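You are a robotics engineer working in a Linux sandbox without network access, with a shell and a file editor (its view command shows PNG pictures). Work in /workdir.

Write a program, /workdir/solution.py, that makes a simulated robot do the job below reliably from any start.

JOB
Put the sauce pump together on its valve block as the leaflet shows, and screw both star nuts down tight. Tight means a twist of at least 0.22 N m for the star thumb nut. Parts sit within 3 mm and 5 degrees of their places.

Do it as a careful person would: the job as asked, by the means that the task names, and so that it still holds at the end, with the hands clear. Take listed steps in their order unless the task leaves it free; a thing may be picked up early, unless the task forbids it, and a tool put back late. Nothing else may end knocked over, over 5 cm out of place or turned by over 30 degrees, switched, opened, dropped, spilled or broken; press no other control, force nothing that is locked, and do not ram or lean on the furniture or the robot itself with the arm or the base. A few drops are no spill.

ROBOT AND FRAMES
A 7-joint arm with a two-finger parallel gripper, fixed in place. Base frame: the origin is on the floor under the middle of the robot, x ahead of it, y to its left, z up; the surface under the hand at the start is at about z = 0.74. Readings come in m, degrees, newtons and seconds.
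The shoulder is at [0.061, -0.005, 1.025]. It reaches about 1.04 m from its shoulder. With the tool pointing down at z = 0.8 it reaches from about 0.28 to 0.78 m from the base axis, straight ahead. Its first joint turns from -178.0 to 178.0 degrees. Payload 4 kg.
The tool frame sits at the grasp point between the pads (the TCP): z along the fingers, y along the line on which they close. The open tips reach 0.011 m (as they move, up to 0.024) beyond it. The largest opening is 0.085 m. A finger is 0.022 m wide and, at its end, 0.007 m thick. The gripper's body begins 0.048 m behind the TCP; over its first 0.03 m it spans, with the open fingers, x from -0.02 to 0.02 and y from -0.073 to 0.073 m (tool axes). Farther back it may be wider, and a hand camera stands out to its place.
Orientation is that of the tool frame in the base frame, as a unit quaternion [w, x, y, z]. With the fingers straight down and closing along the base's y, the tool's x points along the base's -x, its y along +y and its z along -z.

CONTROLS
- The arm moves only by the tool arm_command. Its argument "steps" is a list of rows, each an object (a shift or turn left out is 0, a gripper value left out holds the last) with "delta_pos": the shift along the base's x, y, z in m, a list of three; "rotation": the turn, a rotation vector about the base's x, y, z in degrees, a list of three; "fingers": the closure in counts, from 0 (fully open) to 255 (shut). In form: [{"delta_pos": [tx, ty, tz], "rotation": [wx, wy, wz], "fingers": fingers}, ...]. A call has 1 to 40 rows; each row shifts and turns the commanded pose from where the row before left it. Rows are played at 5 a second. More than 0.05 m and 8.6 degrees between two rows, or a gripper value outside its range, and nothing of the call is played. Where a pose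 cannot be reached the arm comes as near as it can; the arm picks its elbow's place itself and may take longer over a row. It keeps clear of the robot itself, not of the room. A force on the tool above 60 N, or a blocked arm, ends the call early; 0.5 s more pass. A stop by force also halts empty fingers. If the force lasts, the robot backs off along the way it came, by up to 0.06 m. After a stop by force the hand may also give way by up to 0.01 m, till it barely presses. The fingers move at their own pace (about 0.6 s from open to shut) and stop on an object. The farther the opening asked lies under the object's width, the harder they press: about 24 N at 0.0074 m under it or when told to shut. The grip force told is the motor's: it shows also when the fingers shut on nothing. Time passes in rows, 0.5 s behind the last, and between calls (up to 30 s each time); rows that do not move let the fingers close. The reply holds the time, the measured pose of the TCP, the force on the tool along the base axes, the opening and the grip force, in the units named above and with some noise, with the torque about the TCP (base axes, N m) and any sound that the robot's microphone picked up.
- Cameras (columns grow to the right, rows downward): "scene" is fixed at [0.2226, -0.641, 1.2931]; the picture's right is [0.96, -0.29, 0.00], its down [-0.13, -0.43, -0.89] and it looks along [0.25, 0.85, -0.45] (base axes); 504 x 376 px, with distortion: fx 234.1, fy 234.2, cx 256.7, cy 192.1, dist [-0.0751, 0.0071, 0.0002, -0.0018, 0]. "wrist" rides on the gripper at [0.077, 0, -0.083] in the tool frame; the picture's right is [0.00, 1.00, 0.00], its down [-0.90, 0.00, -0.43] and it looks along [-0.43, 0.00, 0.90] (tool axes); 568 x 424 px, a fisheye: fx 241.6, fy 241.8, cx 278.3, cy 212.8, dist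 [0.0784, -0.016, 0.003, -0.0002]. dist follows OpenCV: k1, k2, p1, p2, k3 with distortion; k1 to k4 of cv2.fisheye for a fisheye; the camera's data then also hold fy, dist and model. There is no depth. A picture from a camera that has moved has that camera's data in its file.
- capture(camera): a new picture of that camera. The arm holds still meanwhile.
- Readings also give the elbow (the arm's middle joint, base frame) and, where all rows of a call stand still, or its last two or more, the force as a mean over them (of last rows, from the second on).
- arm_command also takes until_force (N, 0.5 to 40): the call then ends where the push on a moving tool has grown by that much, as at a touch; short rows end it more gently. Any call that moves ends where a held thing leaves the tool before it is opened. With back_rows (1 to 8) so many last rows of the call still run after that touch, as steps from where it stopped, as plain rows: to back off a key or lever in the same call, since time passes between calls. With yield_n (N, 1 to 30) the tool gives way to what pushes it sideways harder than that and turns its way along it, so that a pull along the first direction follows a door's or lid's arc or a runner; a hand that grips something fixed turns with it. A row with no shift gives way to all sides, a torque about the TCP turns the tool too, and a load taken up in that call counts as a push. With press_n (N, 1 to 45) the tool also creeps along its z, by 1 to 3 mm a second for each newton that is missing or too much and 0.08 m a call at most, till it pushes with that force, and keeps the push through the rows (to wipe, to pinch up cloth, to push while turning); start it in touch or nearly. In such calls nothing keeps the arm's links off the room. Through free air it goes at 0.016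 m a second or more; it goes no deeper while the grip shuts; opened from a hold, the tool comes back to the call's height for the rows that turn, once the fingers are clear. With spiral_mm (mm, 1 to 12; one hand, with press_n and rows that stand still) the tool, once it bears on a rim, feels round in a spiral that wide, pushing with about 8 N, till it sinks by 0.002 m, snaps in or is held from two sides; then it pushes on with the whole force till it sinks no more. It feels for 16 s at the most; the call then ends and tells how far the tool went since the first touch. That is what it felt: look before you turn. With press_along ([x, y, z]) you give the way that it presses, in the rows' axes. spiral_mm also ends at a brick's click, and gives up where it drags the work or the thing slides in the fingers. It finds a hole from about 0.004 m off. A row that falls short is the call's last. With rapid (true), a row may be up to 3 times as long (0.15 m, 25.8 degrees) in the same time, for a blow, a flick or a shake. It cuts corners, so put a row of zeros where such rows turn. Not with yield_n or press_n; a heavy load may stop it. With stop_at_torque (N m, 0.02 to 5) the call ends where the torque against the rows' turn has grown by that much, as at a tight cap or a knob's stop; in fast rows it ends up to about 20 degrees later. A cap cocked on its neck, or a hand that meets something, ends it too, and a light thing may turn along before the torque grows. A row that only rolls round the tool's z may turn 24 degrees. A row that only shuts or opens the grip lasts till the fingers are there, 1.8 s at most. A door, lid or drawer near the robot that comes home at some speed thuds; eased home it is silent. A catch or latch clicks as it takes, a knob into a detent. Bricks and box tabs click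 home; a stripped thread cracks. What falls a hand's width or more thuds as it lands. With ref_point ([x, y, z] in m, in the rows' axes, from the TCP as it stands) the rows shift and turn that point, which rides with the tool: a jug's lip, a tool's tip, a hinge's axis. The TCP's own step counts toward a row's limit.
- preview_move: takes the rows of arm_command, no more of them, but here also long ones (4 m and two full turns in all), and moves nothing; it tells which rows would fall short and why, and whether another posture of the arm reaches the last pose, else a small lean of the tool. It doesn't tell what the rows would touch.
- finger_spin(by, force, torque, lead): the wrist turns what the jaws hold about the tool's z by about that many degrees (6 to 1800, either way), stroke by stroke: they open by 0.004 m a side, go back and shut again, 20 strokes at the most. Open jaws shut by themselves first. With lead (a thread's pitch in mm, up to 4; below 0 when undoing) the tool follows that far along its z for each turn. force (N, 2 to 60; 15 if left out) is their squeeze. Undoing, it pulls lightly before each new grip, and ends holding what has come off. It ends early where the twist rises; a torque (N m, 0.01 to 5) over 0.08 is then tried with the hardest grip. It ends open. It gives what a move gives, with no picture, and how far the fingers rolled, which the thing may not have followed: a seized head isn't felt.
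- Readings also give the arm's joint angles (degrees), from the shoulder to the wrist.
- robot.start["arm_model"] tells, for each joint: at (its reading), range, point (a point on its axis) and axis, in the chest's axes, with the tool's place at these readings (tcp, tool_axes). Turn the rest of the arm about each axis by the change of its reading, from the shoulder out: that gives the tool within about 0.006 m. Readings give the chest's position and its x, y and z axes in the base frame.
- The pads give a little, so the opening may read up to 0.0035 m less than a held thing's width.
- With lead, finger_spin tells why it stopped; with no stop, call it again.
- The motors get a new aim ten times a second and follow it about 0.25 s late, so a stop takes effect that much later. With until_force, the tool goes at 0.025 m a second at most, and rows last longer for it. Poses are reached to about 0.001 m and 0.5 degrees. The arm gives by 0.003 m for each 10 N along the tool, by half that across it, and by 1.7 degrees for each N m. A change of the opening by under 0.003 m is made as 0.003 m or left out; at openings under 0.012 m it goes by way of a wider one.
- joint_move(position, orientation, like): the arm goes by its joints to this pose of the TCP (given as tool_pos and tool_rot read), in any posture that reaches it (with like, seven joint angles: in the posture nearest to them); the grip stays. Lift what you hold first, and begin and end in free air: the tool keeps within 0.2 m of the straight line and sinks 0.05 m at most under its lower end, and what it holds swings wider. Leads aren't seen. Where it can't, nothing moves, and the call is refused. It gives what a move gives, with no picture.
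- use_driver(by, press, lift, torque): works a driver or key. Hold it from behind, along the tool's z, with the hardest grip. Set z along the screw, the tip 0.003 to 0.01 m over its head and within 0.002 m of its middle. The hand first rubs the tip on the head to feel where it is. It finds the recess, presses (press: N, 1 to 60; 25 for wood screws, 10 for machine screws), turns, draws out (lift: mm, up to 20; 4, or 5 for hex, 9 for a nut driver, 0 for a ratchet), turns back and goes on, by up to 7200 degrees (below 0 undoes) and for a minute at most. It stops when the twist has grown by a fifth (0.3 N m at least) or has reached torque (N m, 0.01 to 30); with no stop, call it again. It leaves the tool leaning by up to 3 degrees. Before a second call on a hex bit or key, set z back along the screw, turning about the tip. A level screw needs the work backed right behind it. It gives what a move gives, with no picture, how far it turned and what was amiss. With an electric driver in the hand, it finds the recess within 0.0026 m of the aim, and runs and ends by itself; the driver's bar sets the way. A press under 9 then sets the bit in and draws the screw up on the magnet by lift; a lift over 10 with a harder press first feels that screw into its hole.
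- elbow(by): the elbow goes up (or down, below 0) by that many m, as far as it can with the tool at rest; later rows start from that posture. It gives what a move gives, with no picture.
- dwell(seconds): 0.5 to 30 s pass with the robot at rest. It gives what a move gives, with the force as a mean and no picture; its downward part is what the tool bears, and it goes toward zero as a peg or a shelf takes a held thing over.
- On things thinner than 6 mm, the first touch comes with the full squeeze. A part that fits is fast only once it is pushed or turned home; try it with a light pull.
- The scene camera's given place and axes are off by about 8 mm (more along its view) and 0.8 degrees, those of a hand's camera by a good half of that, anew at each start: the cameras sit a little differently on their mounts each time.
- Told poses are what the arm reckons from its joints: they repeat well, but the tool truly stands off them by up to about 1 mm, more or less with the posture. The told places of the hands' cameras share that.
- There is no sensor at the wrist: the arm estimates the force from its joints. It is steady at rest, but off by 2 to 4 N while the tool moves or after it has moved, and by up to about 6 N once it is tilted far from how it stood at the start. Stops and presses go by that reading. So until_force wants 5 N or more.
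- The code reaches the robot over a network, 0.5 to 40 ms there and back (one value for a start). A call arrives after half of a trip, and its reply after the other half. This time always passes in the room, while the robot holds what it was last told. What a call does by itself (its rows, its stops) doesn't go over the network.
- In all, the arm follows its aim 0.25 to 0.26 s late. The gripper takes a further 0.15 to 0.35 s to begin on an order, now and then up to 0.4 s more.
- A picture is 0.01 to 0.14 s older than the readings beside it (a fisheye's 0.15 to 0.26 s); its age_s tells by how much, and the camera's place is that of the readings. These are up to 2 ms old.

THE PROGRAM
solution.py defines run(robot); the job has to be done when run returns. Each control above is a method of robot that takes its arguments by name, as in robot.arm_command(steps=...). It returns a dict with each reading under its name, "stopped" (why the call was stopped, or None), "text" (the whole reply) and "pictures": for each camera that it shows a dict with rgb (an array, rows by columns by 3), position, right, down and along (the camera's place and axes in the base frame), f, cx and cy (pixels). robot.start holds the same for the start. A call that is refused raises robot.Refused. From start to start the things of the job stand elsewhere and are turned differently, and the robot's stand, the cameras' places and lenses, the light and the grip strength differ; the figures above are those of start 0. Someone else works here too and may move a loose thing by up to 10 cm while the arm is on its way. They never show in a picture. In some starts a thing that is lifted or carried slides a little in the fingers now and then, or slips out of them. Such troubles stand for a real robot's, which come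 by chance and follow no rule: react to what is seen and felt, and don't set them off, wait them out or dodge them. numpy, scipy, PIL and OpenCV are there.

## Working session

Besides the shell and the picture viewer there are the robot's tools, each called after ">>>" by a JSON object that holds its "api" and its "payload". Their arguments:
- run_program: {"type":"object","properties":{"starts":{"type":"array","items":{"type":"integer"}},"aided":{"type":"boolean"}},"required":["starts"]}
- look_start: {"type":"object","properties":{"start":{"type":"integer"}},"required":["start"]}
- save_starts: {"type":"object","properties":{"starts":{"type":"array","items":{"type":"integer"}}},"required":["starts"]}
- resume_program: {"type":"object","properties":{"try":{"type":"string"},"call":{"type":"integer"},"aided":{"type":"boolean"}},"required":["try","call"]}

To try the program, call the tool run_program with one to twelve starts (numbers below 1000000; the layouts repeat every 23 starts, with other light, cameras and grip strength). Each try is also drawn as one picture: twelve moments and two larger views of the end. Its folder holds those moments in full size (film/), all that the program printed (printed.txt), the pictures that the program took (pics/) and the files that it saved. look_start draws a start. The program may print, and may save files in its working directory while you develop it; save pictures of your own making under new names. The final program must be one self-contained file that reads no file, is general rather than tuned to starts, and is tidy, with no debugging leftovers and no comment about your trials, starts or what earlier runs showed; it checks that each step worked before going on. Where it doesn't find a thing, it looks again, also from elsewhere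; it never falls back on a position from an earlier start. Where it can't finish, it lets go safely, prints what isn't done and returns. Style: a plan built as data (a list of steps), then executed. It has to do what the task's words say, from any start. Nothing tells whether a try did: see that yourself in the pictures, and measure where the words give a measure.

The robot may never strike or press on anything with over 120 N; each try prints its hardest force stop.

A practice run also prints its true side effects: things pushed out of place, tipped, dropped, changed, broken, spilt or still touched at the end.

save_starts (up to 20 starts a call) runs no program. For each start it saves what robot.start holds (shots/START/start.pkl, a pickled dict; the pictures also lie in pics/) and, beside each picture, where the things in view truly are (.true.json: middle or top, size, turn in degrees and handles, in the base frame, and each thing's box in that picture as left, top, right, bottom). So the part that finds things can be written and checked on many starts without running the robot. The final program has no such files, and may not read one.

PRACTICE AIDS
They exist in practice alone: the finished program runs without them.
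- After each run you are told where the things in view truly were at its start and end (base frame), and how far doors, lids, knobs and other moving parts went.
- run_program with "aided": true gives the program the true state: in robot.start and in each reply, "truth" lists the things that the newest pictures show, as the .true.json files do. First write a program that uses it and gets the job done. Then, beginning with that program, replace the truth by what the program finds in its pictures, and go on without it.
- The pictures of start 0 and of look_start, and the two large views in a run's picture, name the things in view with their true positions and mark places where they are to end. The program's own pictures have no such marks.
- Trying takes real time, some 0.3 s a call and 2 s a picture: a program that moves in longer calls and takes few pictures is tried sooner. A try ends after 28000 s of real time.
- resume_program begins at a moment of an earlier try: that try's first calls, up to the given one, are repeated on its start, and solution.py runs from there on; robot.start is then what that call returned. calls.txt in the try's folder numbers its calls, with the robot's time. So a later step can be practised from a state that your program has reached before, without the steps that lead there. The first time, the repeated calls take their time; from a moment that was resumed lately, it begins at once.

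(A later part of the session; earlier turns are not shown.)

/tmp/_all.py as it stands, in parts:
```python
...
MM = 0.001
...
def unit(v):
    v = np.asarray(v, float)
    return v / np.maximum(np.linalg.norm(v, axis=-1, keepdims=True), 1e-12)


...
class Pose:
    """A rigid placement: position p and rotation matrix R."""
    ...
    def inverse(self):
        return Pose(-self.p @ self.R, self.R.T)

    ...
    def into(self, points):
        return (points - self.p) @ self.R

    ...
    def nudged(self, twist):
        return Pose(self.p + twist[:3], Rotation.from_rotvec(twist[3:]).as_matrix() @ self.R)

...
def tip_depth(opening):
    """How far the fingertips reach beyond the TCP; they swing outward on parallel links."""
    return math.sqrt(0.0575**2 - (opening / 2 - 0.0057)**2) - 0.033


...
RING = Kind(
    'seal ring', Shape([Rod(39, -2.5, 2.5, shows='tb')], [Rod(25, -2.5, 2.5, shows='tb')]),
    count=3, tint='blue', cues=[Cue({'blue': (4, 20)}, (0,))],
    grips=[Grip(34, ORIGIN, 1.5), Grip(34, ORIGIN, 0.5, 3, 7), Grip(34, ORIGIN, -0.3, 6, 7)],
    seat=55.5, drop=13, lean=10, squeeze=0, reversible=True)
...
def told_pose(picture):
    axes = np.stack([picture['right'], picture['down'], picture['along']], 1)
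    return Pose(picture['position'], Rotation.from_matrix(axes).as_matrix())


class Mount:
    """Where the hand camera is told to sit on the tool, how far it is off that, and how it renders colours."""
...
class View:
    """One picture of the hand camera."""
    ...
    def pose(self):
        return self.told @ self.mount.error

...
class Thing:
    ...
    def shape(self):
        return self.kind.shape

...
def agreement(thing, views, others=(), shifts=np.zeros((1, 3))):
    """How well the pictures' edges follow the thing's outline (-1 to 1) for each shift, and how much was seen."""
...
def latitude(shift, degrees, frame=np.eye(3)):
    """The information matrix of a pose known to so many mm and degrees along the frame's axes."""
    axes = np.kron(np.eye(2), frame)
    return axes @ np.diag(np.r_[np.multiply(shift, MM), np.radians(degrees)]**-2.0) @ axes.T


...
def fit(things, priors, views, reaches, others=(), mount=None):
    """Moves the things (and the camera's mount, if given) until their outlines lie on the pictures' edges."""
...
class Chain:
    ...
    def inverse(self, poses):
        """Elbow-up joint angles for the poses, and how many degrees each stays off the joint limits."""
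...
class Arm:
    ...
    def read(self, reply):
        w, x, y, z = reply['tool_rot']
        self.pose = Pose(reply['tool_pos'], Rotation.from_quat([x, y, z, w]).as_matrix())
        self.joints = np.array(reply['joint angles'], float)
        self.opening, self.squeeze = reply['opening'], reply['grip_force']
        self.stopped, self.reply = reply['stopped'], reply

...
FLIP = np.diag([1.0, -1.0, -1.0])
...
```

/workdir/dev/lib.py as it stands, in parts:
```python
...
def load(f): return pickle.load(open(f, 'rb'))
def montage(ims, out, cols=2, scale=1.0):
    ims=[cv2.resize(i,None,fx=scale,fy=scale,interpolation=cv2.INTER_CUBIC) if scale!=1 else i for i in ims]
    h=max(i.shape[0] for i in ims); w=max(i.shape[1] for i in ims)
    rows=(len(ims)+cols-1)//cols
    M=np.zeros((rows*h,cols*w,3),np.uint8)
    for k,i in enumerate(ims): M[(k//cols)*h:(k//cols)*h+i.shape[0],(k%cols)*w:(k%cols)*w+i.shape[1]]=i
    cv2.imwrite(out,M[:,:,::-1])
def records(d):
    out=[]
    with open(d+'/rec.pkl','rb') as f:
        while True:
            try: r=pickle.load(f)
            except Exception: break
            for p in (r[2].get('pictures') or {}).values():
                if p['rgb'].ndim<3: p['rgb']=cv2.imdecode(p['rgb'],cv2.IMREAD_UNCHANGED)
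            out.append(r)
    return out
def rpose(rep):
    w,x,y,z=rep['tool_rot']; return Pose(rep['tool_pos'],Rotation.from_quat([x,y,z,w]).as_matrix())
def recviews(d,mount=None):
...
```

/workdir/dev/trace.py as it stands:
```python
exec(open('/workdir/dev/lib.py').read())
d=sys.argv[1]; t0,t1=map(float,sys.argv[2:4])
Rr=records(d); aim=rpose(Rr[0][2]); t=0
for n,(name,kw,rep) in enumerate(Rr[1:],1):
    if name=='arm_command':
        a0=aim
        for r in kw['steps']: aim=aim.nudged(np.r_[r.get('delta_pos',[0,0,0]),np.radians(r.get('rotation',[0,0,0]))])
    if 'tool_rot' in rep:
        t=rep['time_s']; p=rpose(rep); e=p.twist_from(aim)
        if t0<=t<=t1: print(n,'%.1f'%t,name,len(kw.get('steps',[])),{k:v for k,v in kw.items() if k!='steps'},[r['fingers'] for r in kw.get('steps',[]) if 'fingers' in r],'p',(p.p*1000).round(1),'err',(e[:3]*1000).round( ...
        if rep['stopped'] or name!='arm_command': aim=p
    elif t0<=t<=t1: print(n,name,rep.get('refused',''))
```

```bash
cd /workdir && cut -c1-200 runs/011_start23/log.txt | grep -v watch | head -90
```

```text
  49.0 before [-0.7  1.8  4.7] [-0.29  0.04  0.3 ] [644.7 120.6 740. ] 90.00158210720284
  49.0 after  [-1.3  2.4  5.1] [-0.24  0.07  0.38] [644.8 120.2 740. ] 90.02552408161286
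  49.0 survey bar 0.88 ball 0.92 ball 0.87 ball 0.85 ring 0.84 ring 0.81 ring 0.79 cylinder 0.77 cylinder 0.75 cylinder 0.65 nut 0.73 nut 0.69 piston 0.79 piston 0.74 piston 0.74
  49.0 grasp valve ball [418.  414.2 751. ] tilt 0 cost 0.0 slant 0 grip 0 open 40
  59.7 grasp valve ball [418.8 413.9 751. ] tilt 0 cost 0.0 slant 0 grip 0 open 40
  66.3    closed 21.6 23.1 off [ 0.1 -0.5  0.1] [ 0.13  0.1  -0.06]
  67.5 seat valve ball cost 0.0 drop 31.9
  71.4    hold 0.78 [-0.5  0.2  0.2] [-0.  0.  0.]
  71.4    hold 0.80 [-1.5  0.2  1.5] [ 0.  0. -0.]
  71.4    block [0.1 0.3 0.9] [ 0.09  0.05 -0.02] 0.79 1705
  73.7    left [0.1 0.8 1.8] [ 0.09  0.16 -0.42] [-0.6, 1.0, 1.0] [-0.09, -0.07, 0.06]
  75.9    confirm 0.69 0.69 67 [ 0.4 -0.2  0. ] [-0.  0.  0.]
  75.9 grasp valve ball [493.3 343.7 758.8] tilt 0 cost 0.1 slant 0 grip 0 open 40
  79.7 grasp valve ball [493.8 343.6 758.8] tilt 0 cost 0.0 slant 0 grip 0 open 40
  86.5    closed 21.6 23.2 off [-0.1 -0.2  0.3] [-0.29 -0.42  0.05]
  87.6 seat valve ball cost 0.0 drop 31.7
  91.0    hold 0.77 [-0.7  0.2  0.3] [-0.  0.  0.]
  91.0    hold 0.80 [-1.8  0.2  1.7] [ 0. -0. -0.]
  91.0    block [0.2 0.5 0.5] [ 0.06  0.05 -0.03] 0.80 1709
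  93.2    left [-0.9 -0.3  0.7] [-0.13  0.01 -0.18] [-0.7, 0.3, 1.1] [0.06, 0.01, 0.03]
  95.7    confirm 0.69 0.69 72 [ 1.2 -1.2  0.1] [-0.  0.  0.]
  95.7 grasp valve ball [757.2 164.7 751. ] tilt 0 cost 0.6 slant 8 grip 0 open 40
  97.6 grasp valve ball [757.3 164.5 751. ] tilt 0 cost 0.6 slant 8 grip 0 open 40
 104.5    closed 21.6 23.0 off [ 0.2 -0.4 -0.2] [ 0.22 -0.29 -0.03]
 105.7 seat valve ball cost 0.0 drop 32.2
 108.5    hold 0.71 [-0.5  0.2  0.3] [-0.  0.  0.]
 108.5    hold 0.76 [-1.7  0.2  1.8] [ 0.  0. -0.]
 108.5    block [0.1 0.3 0.4] [ 0.02  0.07 -0.07] 0.83 1246
 110.8    left [0.3 1.3 2.2] [-0.18 -0.1  -0.24] [-0.8, 0.6, 1.1] [0.02, -0.15, 0.0]
 113.2    confirm 0.69 0.69 62 [-0.4  1.  -0. ] [ 0. -0. -0.]
 113.2 grasp seal ring [611.5 357.7 760.5] tilt 0 cost 0.0 slant 0 grip 0 open 60
 116.3 grasp seal ring [611.6 357.6 760.6] tilt 0 cost 0.0 slant 0 grip 0 open 52
 122.8    closed 32.8 1.3 off [-0.  -0.6  0.1] [-0.03 -0.11 -0.02]
 123.9 seat seal ring cost 0.0 drop 10.9
 127.7    hold 0.60 [-1.  -0.3  0.2] [-0.14  0.44 -0.  ]
 127.7    hold 0.85 [-10.5   0.5  12.9] [  0.04 -10.22   0.02]
 127.7 aside seal ring [ 559.7 -383.1  742.5] tilt 0
 132.4    hold 0.86 [ 0.1 -0.1 -0.1] [ 0.01 -0.07  0.01]
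 132.4    hold 0.90 [ 0.3 -0.1  0.7] [ 0.04 -5.25  0.03]
 134.9    down [-0.5  0.9 -2.7] [-0.08  0.07 -0.14]
 137.1 grasp seal ring [ 559.7 -383.1  742.5] tilt 0 cost 0.1 slant 0 grip 0 open 60
fit the seal ring -58 mm from the middle of the block: there is no room to take the seal ring
 157.0 round [ 559.6 -384.2  863. ] bar 0.88 tilt 0 ring 0.84 tilt 9 nut 0.69 tilt 0
 157.0 grasp seal ring [615.7 432.4 760.6] tilt 0 cost 0.6 slant 8 grip 0 open 60
 164.8 grasp seal ring [616.7 432.2 760.6] tilt 0 cost 0.4 slant 8 grip 0 open 60
 171.3    closed 35.2 1.3 off [0.3 0.3 0.5] [-0.11 -0.09 -0.1 ]
 172.5 seat seal ring cost 0.0 drop 12.0
 176.7    hold 0.00 [ 0.2  0.  -0.1] [-0.05 -0.38  0.02]
 176.7    hold 0.00 [ 6.   0.5 14.6] [-0.36  0.57  0.14]
fit the seal ring -58 mm from the middle of the block: the seal ring left the fingers
 194.8 round [643.1  62.7 845.1] bar 0.88 tilt 0 cylinder 0.77 tilt 0 nut 0.73 tilt 0 piston 0.79 tilt 0 piston 0.74 tilt 0
 194.8 grasp seal ring [620.1 507.1 760.7] tilt 0 cost 3.2 slant 8 grip 0 open 60
 200.4 grasp seal ring [622.1 507.4 760.7] tilt 0 cost 3.5 slant 8 grip 0 open 60
 206.7    closed 33.2 1.9 off [-0.4 -0.8  0.2] [-0.4   0.2   0.18]
 207.9 seat seal ring cost 0.2 drop 12.4
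 212.6    hold 0.71 [ 0.1 -0.3  0.4] [ 0.04  0.71 -0.02]
 212.6    hold 0.85 [-8.2  0.4 12. ] [-0.12 -7.25  0.01]
 212.6 seat seal ring cost 0.0 drop 0.0
 215.0    hold 0.81 [ 0.1 -0.   0. ] [ 0.   -0.13  0.  ]
 215.0    hold 0.82 [-0.4  0.   0.9] [ 0.01 -1.25  0.  ]
 215.0    block [0.2 0.3 0.7] [ 0.06  0.08 -0.04] 0.85 1765
 217.4    left [ 0.5 -0.  -1.8] [-0.26  0.02  0.09] [-0.5, 1.7, 1.3] [-0.15, -0.21, -0.05]
 219.7    confirm 0.38 0.36 323 [-0.9  0.4  0. ] [0.   0.01 0.  ]
fit the seal ring 0 mm from the middle of the block: no seal ring was found that the hand could take
 238.6 round [638.3  68.8 839.1] bar 0.88 tilt 0 cylinder 0.77 tilt 0 nut 0.73 tilt 0 piston 0.79 tilt 0 piston 0.74 tilt 0
fit the seal ring 0 mm from the middle of the block: no seal ring was found that the hand could take
 257.6 round [638.9  67.5 851.4] bar 0.88 tilt 0 cylinder 0.77 tilt 0 nut 0.73 tilt 0 piston 0.79 tilt 0 piston 0.74 tilt 0
fit the seal ring 0 mm from the middle of the block: no seal ring was found that the hand could take
 276.5 round [639.5  66.1 851.5] bar 0.88 tilt 0 cylinder 0.77 tilt 0 nut 0.73 tilt 0 piston 0.79 tilt 0 piston 0.74 tilt 0
fit the seal ring 0 mm from the middle of the block: no seal ring was found that the hand could take
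 295.5 round [640.6  64.7 857.2] bar 0.88 tilt 0 cylinder 0.77 tilt 0 nut 0.73 tilt 0 piston 0.79 tilt 0 piston 0.74 tilt 0
fit the seal ring 0 mm from the middle of the block: no seal ring was found that the hand could take
 314.5 round [642.1  63.9 857.7] bar 0.88 tilt 0 cylinder 0.77 tilt 0 nut 0.73 tilt 0 piston 0.79 tilt 0 piston 0.74 tilt 0
fit the seal ring 0 mm from the middle of the block: no seal ring was found that the hand could take
Not done: fit the seal ring 0 mm from the middle of the block; fit the seal ring 58 mm from the middle of the block; fit the pump cylinder -58 mm from the middle of the block; fit the pump cylinder 0 
real 311 cpu 33 {'capture': 64, 'arm_command': 213} t0 1798156564
```

View /workdir/runs/011_start23/film.png

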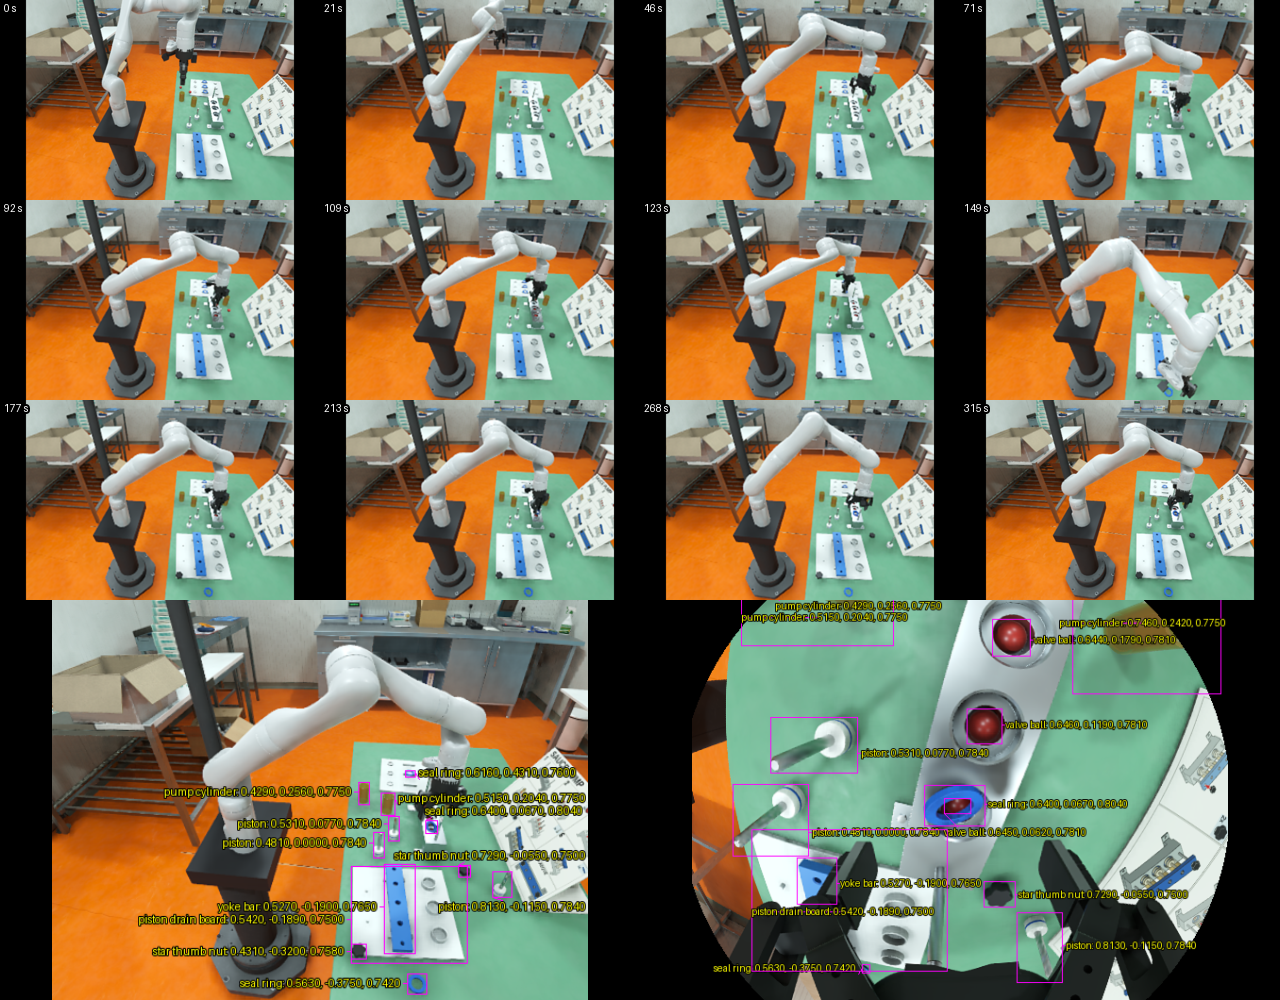

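```bash
cd /workdir && cat > dev/crops.py <<'EOF'
# crops.py RUNDIR out x0 y0 x1 y1 scale cols t...   pictures taken at these times
exec(open('/workdir/dev/lib.py').read())
d,out=sys.argv[1:3]; x0,y0,x1,y1=map(int,sys.argv[3:7]); sc=float(sys.argv[7]); cols=int(sys.argv[8]); ts=list(map(float,sys.argv[9:]))
P=[];t=0
for name,kw,rep in records(d):
    t=rep.get('time_s',t) if 'tool_rot' in rep else t
    if name=='capture': P.append((t,rep['pictures']['wrist']['rgb']))
ims=[]
for t in ts:
    tt,im=min(P,key=lambda p:abs(p[0]-t)); im=cv2.resize(im[y0:y1,x0:x1],None,fx=sc,fy=sc,interpolation=cv2.INTER_CUBIC)
    cv2.putText(im,'%.1f'%tt,(4,14),0,0.5,(255,255,0),1); ims.append(im)
montage(ims,out,cols)
EOF
python3 dev/crops.py runs/011_start23 view/a.png 200 200 360 340 2.5 3 119 127.7 132.4 176.7 212.6 219.7; python3 dev/trace.py runs/011_start23 113 128 | cut -c1-220;  python3 dev/trace.py runs/011_start23 166 177 | cut -c1-220
```

```text
72 113.2 arm_command 4 {} [] p [644.8 179.  865.5] err [ 0.3 -0.8 -1.6] [-0.31 -0.09  0.02] F [-1.0, -0.7, 0.7] o 0.034 
73 capture 
74 116.3 arm_command 10 {} [76] p [611.3 356.7 881.3] err [-0.2 -1.  -1.1] [-0.03 -0.11 -0.02] F [0.1, -0.1, 0.5] o 0.06 
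75 capture 
76 118.1 arm_command 4 {} [100] p [612.  356.3 811.1] err [ 0.4 -1.3 -1.3] [-0.03 -0.11 -0.02] F [-0.7, 0.1, 0.5] o 0.052 
77 capture 
78 119.6 arm_command 1 {} [76] p [611.9 356.4 811. ] err [ 0.2 -1.  -1.4] [-0.03 -0.11 -0.02] F [-0.9, 0.2, 0.5] o 0.06 
79 121.7 arm_command 8 {'until_force': 6} [] p [611.7 356.9 782.5] err [ 0.1 -1.4 -1.4] [-0.06 -0.23 -0.04] F [-1.1, -0.4, 1.2] o 0.06 
80 122.8 arm_command 1 {} [153] p [611.7 356.8 782.5] err [ 0.1 -1.5 -1.4] [-0.06 -0.23 -0.04] F [-1.0, -0.1, 0.9] o 0.0328 
81 123.9 arm_command 3 {} [] p [612.1 357.  803.2] err [ 0.5 -1.3 -0.7] [ 0.05 -0.26 -0.04] F [-0.7, 0.6, 1.0] o 0.0328 
82 127.7 arm_command 16 {} [] p [645.2  60.9 842.2] err [ 0.2 -1.  -1.1] [-0.09 -0.13 -0.13] F [1.1, 1.6, 0.6] o 0.0328 
83 capture 
102 166.7 arm_command 5 {} [76] p [614.  431.2 812.1] err [ 0.2 -1.8 -0.2] [-0.11 -0.09 -0.1 ] F [-0.7, 0.6, 0.0] o 0.0604 
103 capture 
104 167.8 arm_command 1 {} [76] p [613.9 431.4 812.2] err [ 0.1 -1.5 -0.1] [-0.11 -0.09 -0.1 ] F [-0.7, 0.7, 0.1] o 0.0604 
105 169.9 arm_command 8 {'until_force': 6} [] p [614.2 433.  781.9] err [ 0.4 -1.3 -0.4] [-0.22 -0.17 -0.19] F [0.0, 1.3, 0.5] o 0.0604 
106 171.3 arm_command 1 {} [153] p [614.1 433.1 782.8] err [ 0.3 -1.2  0.5] [-0.22 -0.17 -0.19] F [-0.4, 1.3, 1.8] o 0.0352 
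107 172.5 arm_command 3 {} [] p [614.  432.6 802.5] err [ 0.2 -1.7  0.2] [-0.2  -0.06 -0.19] F [-0.5, 0.7, 0.7] o 0.0344 
108 176.7 arm_command 18 {} [] p [643.1  62.7 845. ] err [ 0.3 -1.5  0.4] [-0.18 -0.05 -0.19] F [0.2, 0.5, 0.4] o 0.0344 
109 capture 
```

View /workdir/view/a.png

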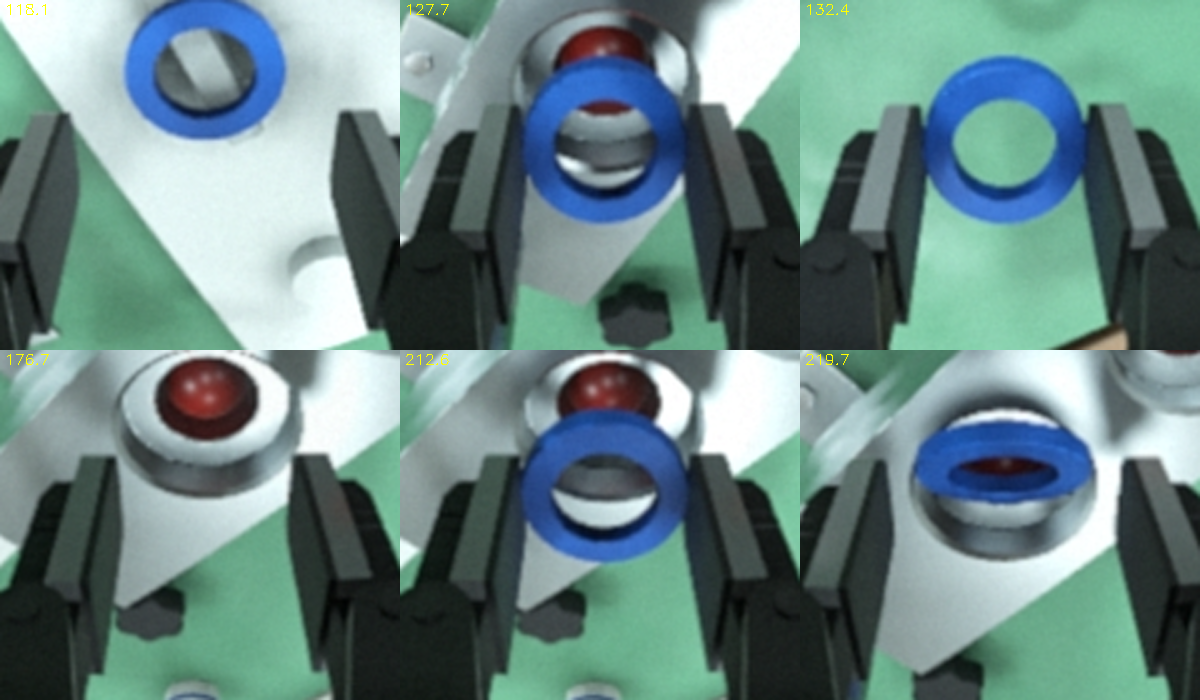

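```bash
cd /workdir && for s in 24 25 26; do echo == $s; cut -c1-170 runs/011_start$s/log.txt | grep -v 'watch\|block \[' | awk '/grasp seal/{f=1} f' | head -32; done
```

```text
== 24
 137.3 grasp seal ring [210.6 557.3 760.5] tilt 0 cost 0.0 slant 0 grip 0 open 60
 141.3 grasp seal ring [210.8 557.5 760.6] tilt 0 cost 0.0 slant 0 grip 0 open 60
 147.6    closed 34.5 0.8 off [ 0.8  0.2 -0.1] [0.1  0.13 0.29]
 148.7 seat seal ring cost 0.0 drop 11.1
 153.3    hold 0.60 [-0.1  0.3  0.5] [ 0.05  0.95 -0.  ]
 153.3    hold 0.87 [-8.5  0.4 13.3] [  0.04 -11.84   0.01]
 153.3 aside seal ring [111.  626.  742.5] tilt 0
 158.9    hold 0.00 [-0.2  0.5 -0. ] [0.01 0.   0.  ]
 158.9    hold 0.00 [-3.8  0.5  3.2] [-0.01  0.12 -0.01]
fit the seal ring -58 mm from the middle of the block: the seal ring left the fingers
 177.0 round [112.4 626.1 814.1] 
 177.0 grasp seal ring [263.6 504.3 760.5] tilt 0 cost 0.1 slant 0 grip 0 open 60
 179.6 grasp seal ring [263.7 504.4 760.5] tilt 0 cost 0.0 slant 0 grip 0 open 60
 186.2    closed 32.4 1.3 off [ 1.  -0.8 -0.3] [-0.01 -0.11 -0.17]
 187.8 seat seal ring cost 0.0 drop 11.3
 191.9    hold -0.01 [0.4 0.2 0. ] [ 0.02  0.18 -0.  ]
 191.9    hold 0.72 [ 2.4 -0.5 14.6] [ 0.04 -7.57  0.01]
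 191.9 seat seal ring cost 0.7 drop 0.0
 196.9    hold 0.76 [ 0.9 -0.2 -0.2] [-0.16 -0.51 -0.06]
 196.9    hold 0.90 [-2.1 -0.2 10. ] [-0.07 -1.76 -0.03]
 196.9 seat seal ring cost 0.0 drop 0.0
 199.1    hold 0.81 [ 0.6 -0.2 -0.2] [-0.12 -0.32 -0.06]
 199.1    hold 0.90 [-0.9 -0.2  5.4] [ 0.11 -4.59  0.08]
 199.1 aside seal ring [111.  626.  742.5] tilt 0
 204.7    hold -0.00 [0. 0. 0.] [0. 0. 0.]
 204.7    hold 0.00 [-13.3   0.  -15. ] [-0.   -0.09 -0.  ]
fit the seal ring -58 mm from the middle of the block: the seal ring left the fingers
 219.6 round [110.3 613.4 826.6] 
 219.6 grasp seal ring [316.6 451.2 760.4] tilt 0 cost 0.1 slant 0 grip 0 open 60
 223.1 grasp seal ring [316.6 451.  760.4] tilt 0 cost 0.0 slant 0 grip 0 open 60
 229.1    closed 35.2 0.8 off [-0.7  0.8  0.4] [ 0.04  0.11 -0.03]
 230.3 seat seal ring cost 0.0 drop 10.6
== 25
 112.3 grasp seal ring [527.1 370.  760.4] tilt 0 cost 0.1 slant 0 grip 0 open 60
 115.6 grasp seal ring [527.2 370.4 760.4] tilt 0 cost 0.0 slant 0 grip 0 open 60
 122.0    closed 32.5 2.1 off [0.6 0.5 0.4] [-0.02 -0.26 -0.1 ]
 123.1 seat seal ring cost 0.0 drop 10.6
 127.1    hold -0.00 [-0.   0.1  0. ] [ 0.    0.04 -0.  ]
 127.1    hold 0.00 [ 4.   0.1 17. ] [ -0.06 -36.45  -0.07]
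fit the seal ring -58 mm from the middle of the block: the seal ring left the fingers
 145.3 round [594.9  60.3 844.3] cylinder 0.76 tilt 0 nut 0.71 tilt 0 piston 0.85 tilt 0 piston 0.80 tilt 0 piston 0.76 tilt 0
 145.3 grasp seal ring [524.6 444.5 760.4] tilt 0 cost 0.1 slant 0 grip 0 open 60
 149.9 grasp seal ring [524.8 445.  760.4] tilt 0 cost 0.0 slant 0 grip 0 open 60
 156.9    closed 34.4 1.5 off [0.2 0.6 0.2] [ 0.16 -0.28 -0.02]
 158.0 seat seal ring cost 0.0 drop 10.8
 162.4    hold -0.00 [ 0.1  0.  -0. ] [ 0.01 -0.09 -0.  ]
 162.4    hold 0.00 [ 5.2  0.4 15.9] [  0.01 -32.09   0.01]
fit the seal ring -58 mm from the middle of the block: the seal ring left the fingers
 180.7 round [594.2  60.6 844.3] cylinder 0.76 tilt 0 nut 0.71 tilt 0 piston 0.85 tilt 0 piston 0.80 tilt 0 piston 0.76 tilt 0
 180.7 grasp seal ring [522.3 519.6 760.4] tilt 0 cost 0.3 slant 0 grip 0 open 60
 185.8 grasp seal ring [523.4 520.5 760.4] tilt 0 cost 0.4 slant 0 grip 0 open 60
 192.7    closed 34.7 1.5 off [-0.1 -0.2 -0.2] [-0.14 -0.08  0.09]
 193.8 seat seal ring cost 0.0 drop 11.2
 198.6    hold -0.00 [-0.4  0.   0. ] [-0.01 -0.06  0.  ]
 198.6    hold 0.00 [ 4.4  0.2 16.1] [ -0.03 -14.24  -0.02]
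fit the seal ring -58 mm from the middle of the block: the seal ring left the fingers
 216.9 round [593.9  60.2 844. ] cylinder 0.76 tilt 0 nut 0.71 tilt 0 piston 0.85 tilt 0 piston 0.80 tilt 0 piston 0.76 tilt 0
 244.2 survey bar 0.88 ring 0.83 ring 0.83 ring 0.82 cylinder 0.76 cylinder 0.76 cylinder 0.75 nut 0.72 nut 0.67 piston 0.81 piston 0.76 piston 0.76
 244.2 grasp seal ring [525.4 445.8 760.5] tilt 0 cost 0.1 slant 0 grip 0 open 60
 257.8 grasp seal ring [525.6 446.6 760.5] tilt 0 cost 0.0 slant 0 grip 0 open 60
 264.0    closed 32.9 2.4 off [0.1 0.4 0.5] [ 0.11 -0.04 -0.03]
 265.1 seat seal ring cost 0.0 drop 10.5
 269.5    hold 0.00 [ 0.2  0.2 -0.2] [-0.01 -0.72 -0.  ]
 269.5    hold 0.00 [-1.6  0.2 16.3] [ 0.02 -6.41  0.01]
fit the seal ring -58 mm from the middle of the block: the seal ring left the fingers
== 26
 116.0 grasp seal ring [443.  445.8 760.7] tilt 0 cost 0.0 slant 0 grip 0 open 60
 119.1 grasp seal ring [443.1 445.7 760.7] tilt 0 cost 0.0 slant 0 grip 0 open 60
 125.2    closed 34.3 0.5 off [ 0.4  0.  -0.6] [ 0.19  0.17 -0.28]
 126.3 seat seal ring cost 0.0 drop 11.6
 130.1    hold 0.00 [0.4 0.1 0.2] [-0.1   0.35  0.  ]
 130.1    hold 0.00 [ 2.1  0.3 15.1] [-0.04 -7.88 -0.01]
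fit the seal ring -58 mm from the middle of the block: the seal ring left the fingers
 148.2 round [494.8 162.6 844.3] cylinder 0.76 tilt 0 nut 0.63 tilt 0 piston 0.81 tilt 0 piston 0.80 tilt 0
 148.2 grasp seal ring [442.8 520.8 760.8] tilt 0 cost 0.0 slant 0 grip 0 open 60
 152.3 grasp seal ring [442.8 520.7 760.8] tilt 0 cost 0.0 slant 0 grip 0 open 60
 158.4    closed 34.8 1.3 off [-0.7 -0.6 -0.1] [ 0.11 -0.03 -0.27]
 159.5 seat seal ring cost 0.0 drop 11.1
 163.7    hold -0.00 [0.9 0.1 0. ] [-0.05  0.14  0.  ]
 163.7    hold 0.00 [ 2.6  0.4 14.9] [ 0.06 -4.31  0.01]
fit the seal ring -58 mm from the middle of the block: the seal ring left the fingers
 181.8 round [494.7 162.7 844.3] cylinder 0.76 tilt 0 nut 0.63 tilt 0 piston 0.81 tilt 0 piston 0.80 tilt 0
 181.8 grasp seal ring [442.4 595.7 760.9] tilt 0 cost 0.5 slant 8 grip 0 open 60
 186.3 grasp seal ring [442.6 595.6 760.9] tilt 0 cost 0.6 slant 8 grip 0 open 60
 192.7    closed 34.3 1.3 off [0.8 0.7 0.1] [-0.   -0.02 -0.  ]
 193.8 seat seal ring cost 0.1 drop 12.4
 198.4    hold 0.68 [ 0.2 -0.1  0.6] [ 0.04  1.07 -0.02]
 198.4    hold 0.85 [-7.6  0.4 12.1] [-0.01 -6.28  0.  ]
 198.4 seat seal ring cost 0.0 drop 0.0
 201.2    hold 0.86 [0.2 0.  0.1] [ 0.05 -0.35 -0.  ]
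 201.2    hold 0.86 [-0.7  0.   1.5] [ 0.05 -1.81  0.  ]
 203.7    left [ 0.2 -0.2 -2.7] [0.12 0.26 0.07] [1.4, 0.0, 1.5] [0.02, 0.18, 0.12]
 205.9    confirm 0.40 0.35 319 [-0.8  0.7 -0.1] [0.21 0.07 0.  ]
 239.7 survey bar 0.86 ring 0.83 ring 0.81 cylinder 0.78 cylinder 0.73 cylinder 0.73 nut 0.69 nut 0.64 piston 0.77 piston 0.74 piston 0.68
 239.7 grasp seal ring [443.4 445.7 760.6] tilt 0 cost 0.0 slant 0 grip 0 open 60
 254.5 grasp seal ring [443.1 445.6 760.6] tilt 0 cost 0.1 slant 0 grip 0 open 60
 260.9    closed 32.8 1.2 off [-0.4  0.4  0.8] [-0.   -0.   -0.18]
 262.1 seat seal ring cost 0.0 drop 10.2
```

```bash
cd /workdir && python3 dev/crops.py runs/011_start25 view/a.png 200 200 360 360 1.5 5 117 127.1 162.4 198.6 269.5; python3 dev/crops.py runs/011_start24 view/b.png 200 200 360 360 1.5 5 153.3 158.9 191.9 196.9 199.1;  python3 dev/crops.py runs/011_start26 view/c.png 200 200 360 360 1.5 5 121 130.1 163.7 198.4 205.9; python3 -c "
import cv2,numpy as np
cv2.imwrite('view/a.png',np.vstack([cv2.imread('view/%s.png'%k) for k in 'abc']))"; tail -12 runs/011_start25/log.txt | cut -c1-170
```

```text
 287.8 grasp seal ring [527.6 370.5 760.5] tilt 0 cost 0.0 slant 0 grip 0 open 60
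 292.0    watch seal ring True ('0.89 (0.83)', '[0.  0.4 0. ] [ 0.   -0.   -0.24]')
 292.0 grasp seal ring [527.6 370.9 760.5] tilt 0 cost 0.0 slant 0 grip 0 open 60
 293.7    watch seal ring True ('0.92 (0.83)', '[-0.   0.4  0. ] [ 0.   -0.   -0.39]')
 298.3    closed 32.9 1.7 off [-0.2  0.2  0.3] [-0.21 -0.14 -0.  ]
 299.4 seat seal ring cost 0.0 drop 10.7
 303.4    hold 0.26 [0.  0.3 0.2] [-0.11  0.46  0.  ]
 303.4    hold 0.35 [ 5.1 -0.3 -2.2] [ -0.08 -12.13  -0.02]
fit the seal ring -58 mm from the middle of the block: there is no place to set the seal ring down
fit the seal ring -58 mm from the middle of the block: there is no place to set the seal ring down
Not done: fit the seal ring -58 mm from the middle of the block; fit the seal ring 0 mm from the middle of the block; fit the seal ring 58 mm from the middle of the block
real 302 cpu 35 {'capture': 68, 'arm_command': 198} t0 1798156564
```

View /workdir/view/a.png

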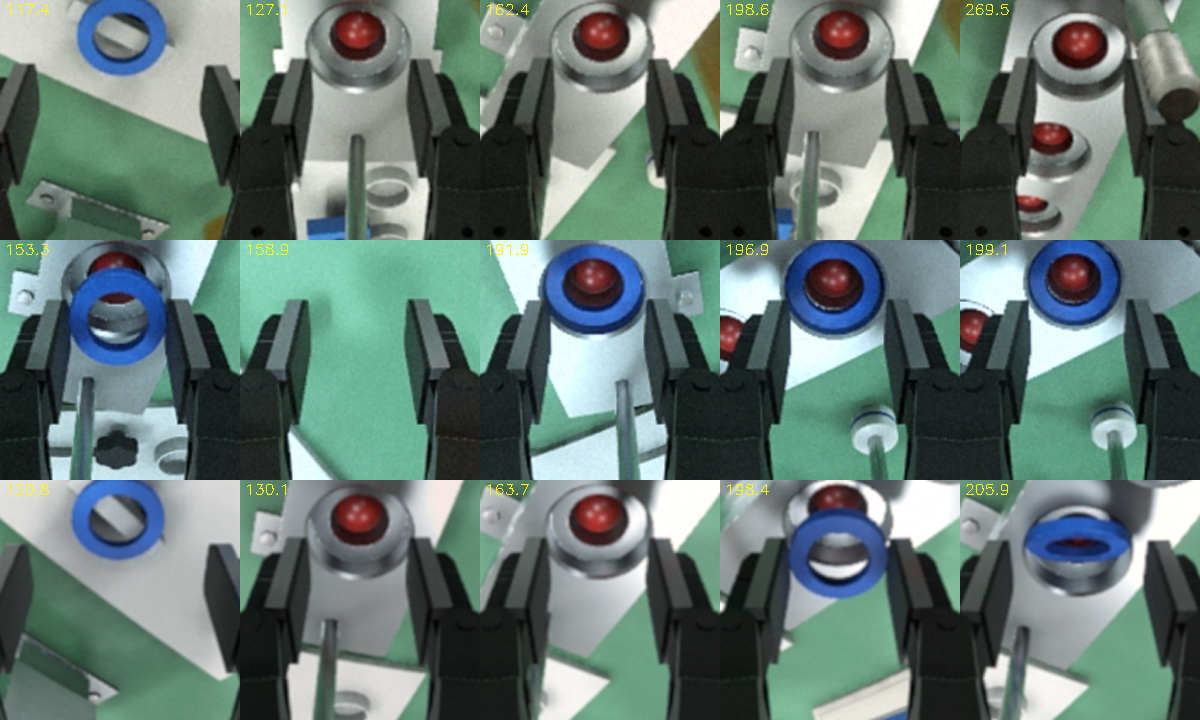

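```bash
cd /workdir && cat > /tmp/t.py <<'EOF'
exec(open('/workdir/dev/lib.py').read())
print(json.load(open(glob.glob('shots/3/pics/*wrist.true.json')[0]))if 0 else open(glob.glob('shots/3/pics/*wrist*.true.json')[0]).read()[:900])
class Sq:
    def __init__(s,shape,sc): s.r,s.sc=shape,np.array(sc); s.step,s.reach,s.core=shape.step,shape.reach,shape.core*s.sc
    def outline(s,eye):
        p,t=s.r.outline(eye/s.sc); return p*s.sc,unit(t*s.sc)
    def hides(s,p,eye): return s.r.hides(p/s.sc,eye/s.sc)
import dataclasses
for d,idx,err in (('runs/011_start23',132.4,([-1.3,2.4,5.1],[-0.24,0.07,0.38])),('runs/011_start23',212.6,([-1.3,2.4,5.1],[-0.24,0.07,0.38]))):
    V=[];mount=None
    for name,kw,rep in records(d):
        mount=mount or Mount(rpose(rep).inverse()@told_pose(rep['pictures']['wrist']))
        if 'tool_rot' in rep: last=rep
        if name=='capture' and abs(last['time_s']-idx)<.1: v=View(rep['pictures']['wrist'],mount,rpose(last),last['opening']); op=last['opening']
    mount.error=Pose().nudged(np.r_[np.array(err[0])*MM,np.radians(err[1])])
    print(op)
    for sx in (0.97,1,1.03,1.06):
        row=[]
        for sy in (0.8,0.84,0.88,0.92):
            k=dataclasses.replace(RING,shape=Sq(RING.shape,(sx,sy,1)))
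            t=Thing(k,v.tool@Pose([0,0,tip_depth(.034)-.0012],FLIP))
            fit([t],[latitude((3,1,.3),(.3,3,.1),v.tool.R)],[v],(3,2,1.5,1,1))
            row.append('%.2f %s'%(agreement(t,[v])[0][0],(v.tool.into(t.pose.p)*1000).round(1)))
        print(sx,row)
EOF
python3 /tmp/t.py
```

```text
{"time_s": 0.0, "things": [{"name": "valve ball", "centre": [0.373, 0.362, 0.751], "size": [0.022, 0.022, 0.022], "yaw": -48.0, "tilt": 0, "foot_top_z": [0.74, 0.762], "box": [293, 109, 306, 122]}, {"name": "seal ring", "centre": [0.443, 0.595, 0.76], "size": [0.039, 0.039, 0.005], "yaw": 90.0, "tilt": 0, "foot_top_z": [0.758, 0.763], "box": [413, 152, 433, 174]}, {"name": "pump cylinder", "centre": [0.669, 0.402, 0.775], "size": [0.04, 0.04, 0.07], "yaw": -129.0, "tilt": 0, "foot_top_z": [0.74, 0.81], "box": [303, 253, 327, 289]}, {"name": "piston", "centre": [0.569, 0.265, 0.784], "size": [0.031, 0.031, 0.089], "yaw": 85.0, "tilt": 0, "foot_top_z": [0.74, 0.829], "box": [237, 214, 254, 246]}, {"name": "valve ball", "centre": [0.304, 0.522, 0.751], "size": [0.022, 0.022, 0.022], "yaw": 71.0, "tilt": 0, "foot_top_z": [0.74, 0.762], "box": [386, 74, 401, 90]}, {"name": "seal ring", "centr
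0.0328
0.97 ['0.89 [-0.4  0.1 21.5]', '0.88 [-0.8  0.1 22. ]', '0.87 [-1.3  0.2 22.7]', '0.84 [-1.4  0.2 22.7]']
1 ['0.89 [-0.6  0.1 21.6]', '0.89 [-1.1  0.1 22.2]', '0.87 [-1.5  0.2 22.8]', '0.84 [-1.5  0.2 22.9]']
1.03 ['0.88 [-0.1  0.  21.9]', '0.92 [-1.   0.1 22.3]', '0.89 [-1.3  0.2 22.7]', '0.86 [-1.3  0.1 22.7]']
1.06 ['0.83 [-0.   0.1 21.9]', '0.85 [-0.3  0.1 22.4]', '0.89 [-0.7  0.1 22.6]', '0.85 [-0.8  0.2 22.6]']
0.0332
0.97 ['0.79 [ 0.4  0.2 21.6]', '0.82 [-0.   0.2 22.1]', '0.84 [-0.5  0.2 22.6]', '0.83 [-0.5  0.2 22.8]']
1 ['0.77 [ 0.3  0.2 21.7]', '0.82 [-0.2  0.2 22.2]', '0.83 [-0.5  0.2 22.7]', '0.72 [ 0.3  0.2 22.5]']
1.03 ['0.54 [ 0.8  0.2 22.3]', '0.52 [ 1.   0.2 22.3]', '0.51 [ 0.9  0.1 22.4]', '0.50 [ 0.8  0.2 22.6]']
1.06 ['0.52 [ 0.8  0.2 22.3]', '0.51 [ 0.9  0.1 22.2]', '0.51 [ 0.8  0.1 22.5]', '0.49 [ 0.8  0.2 22.6]']
```

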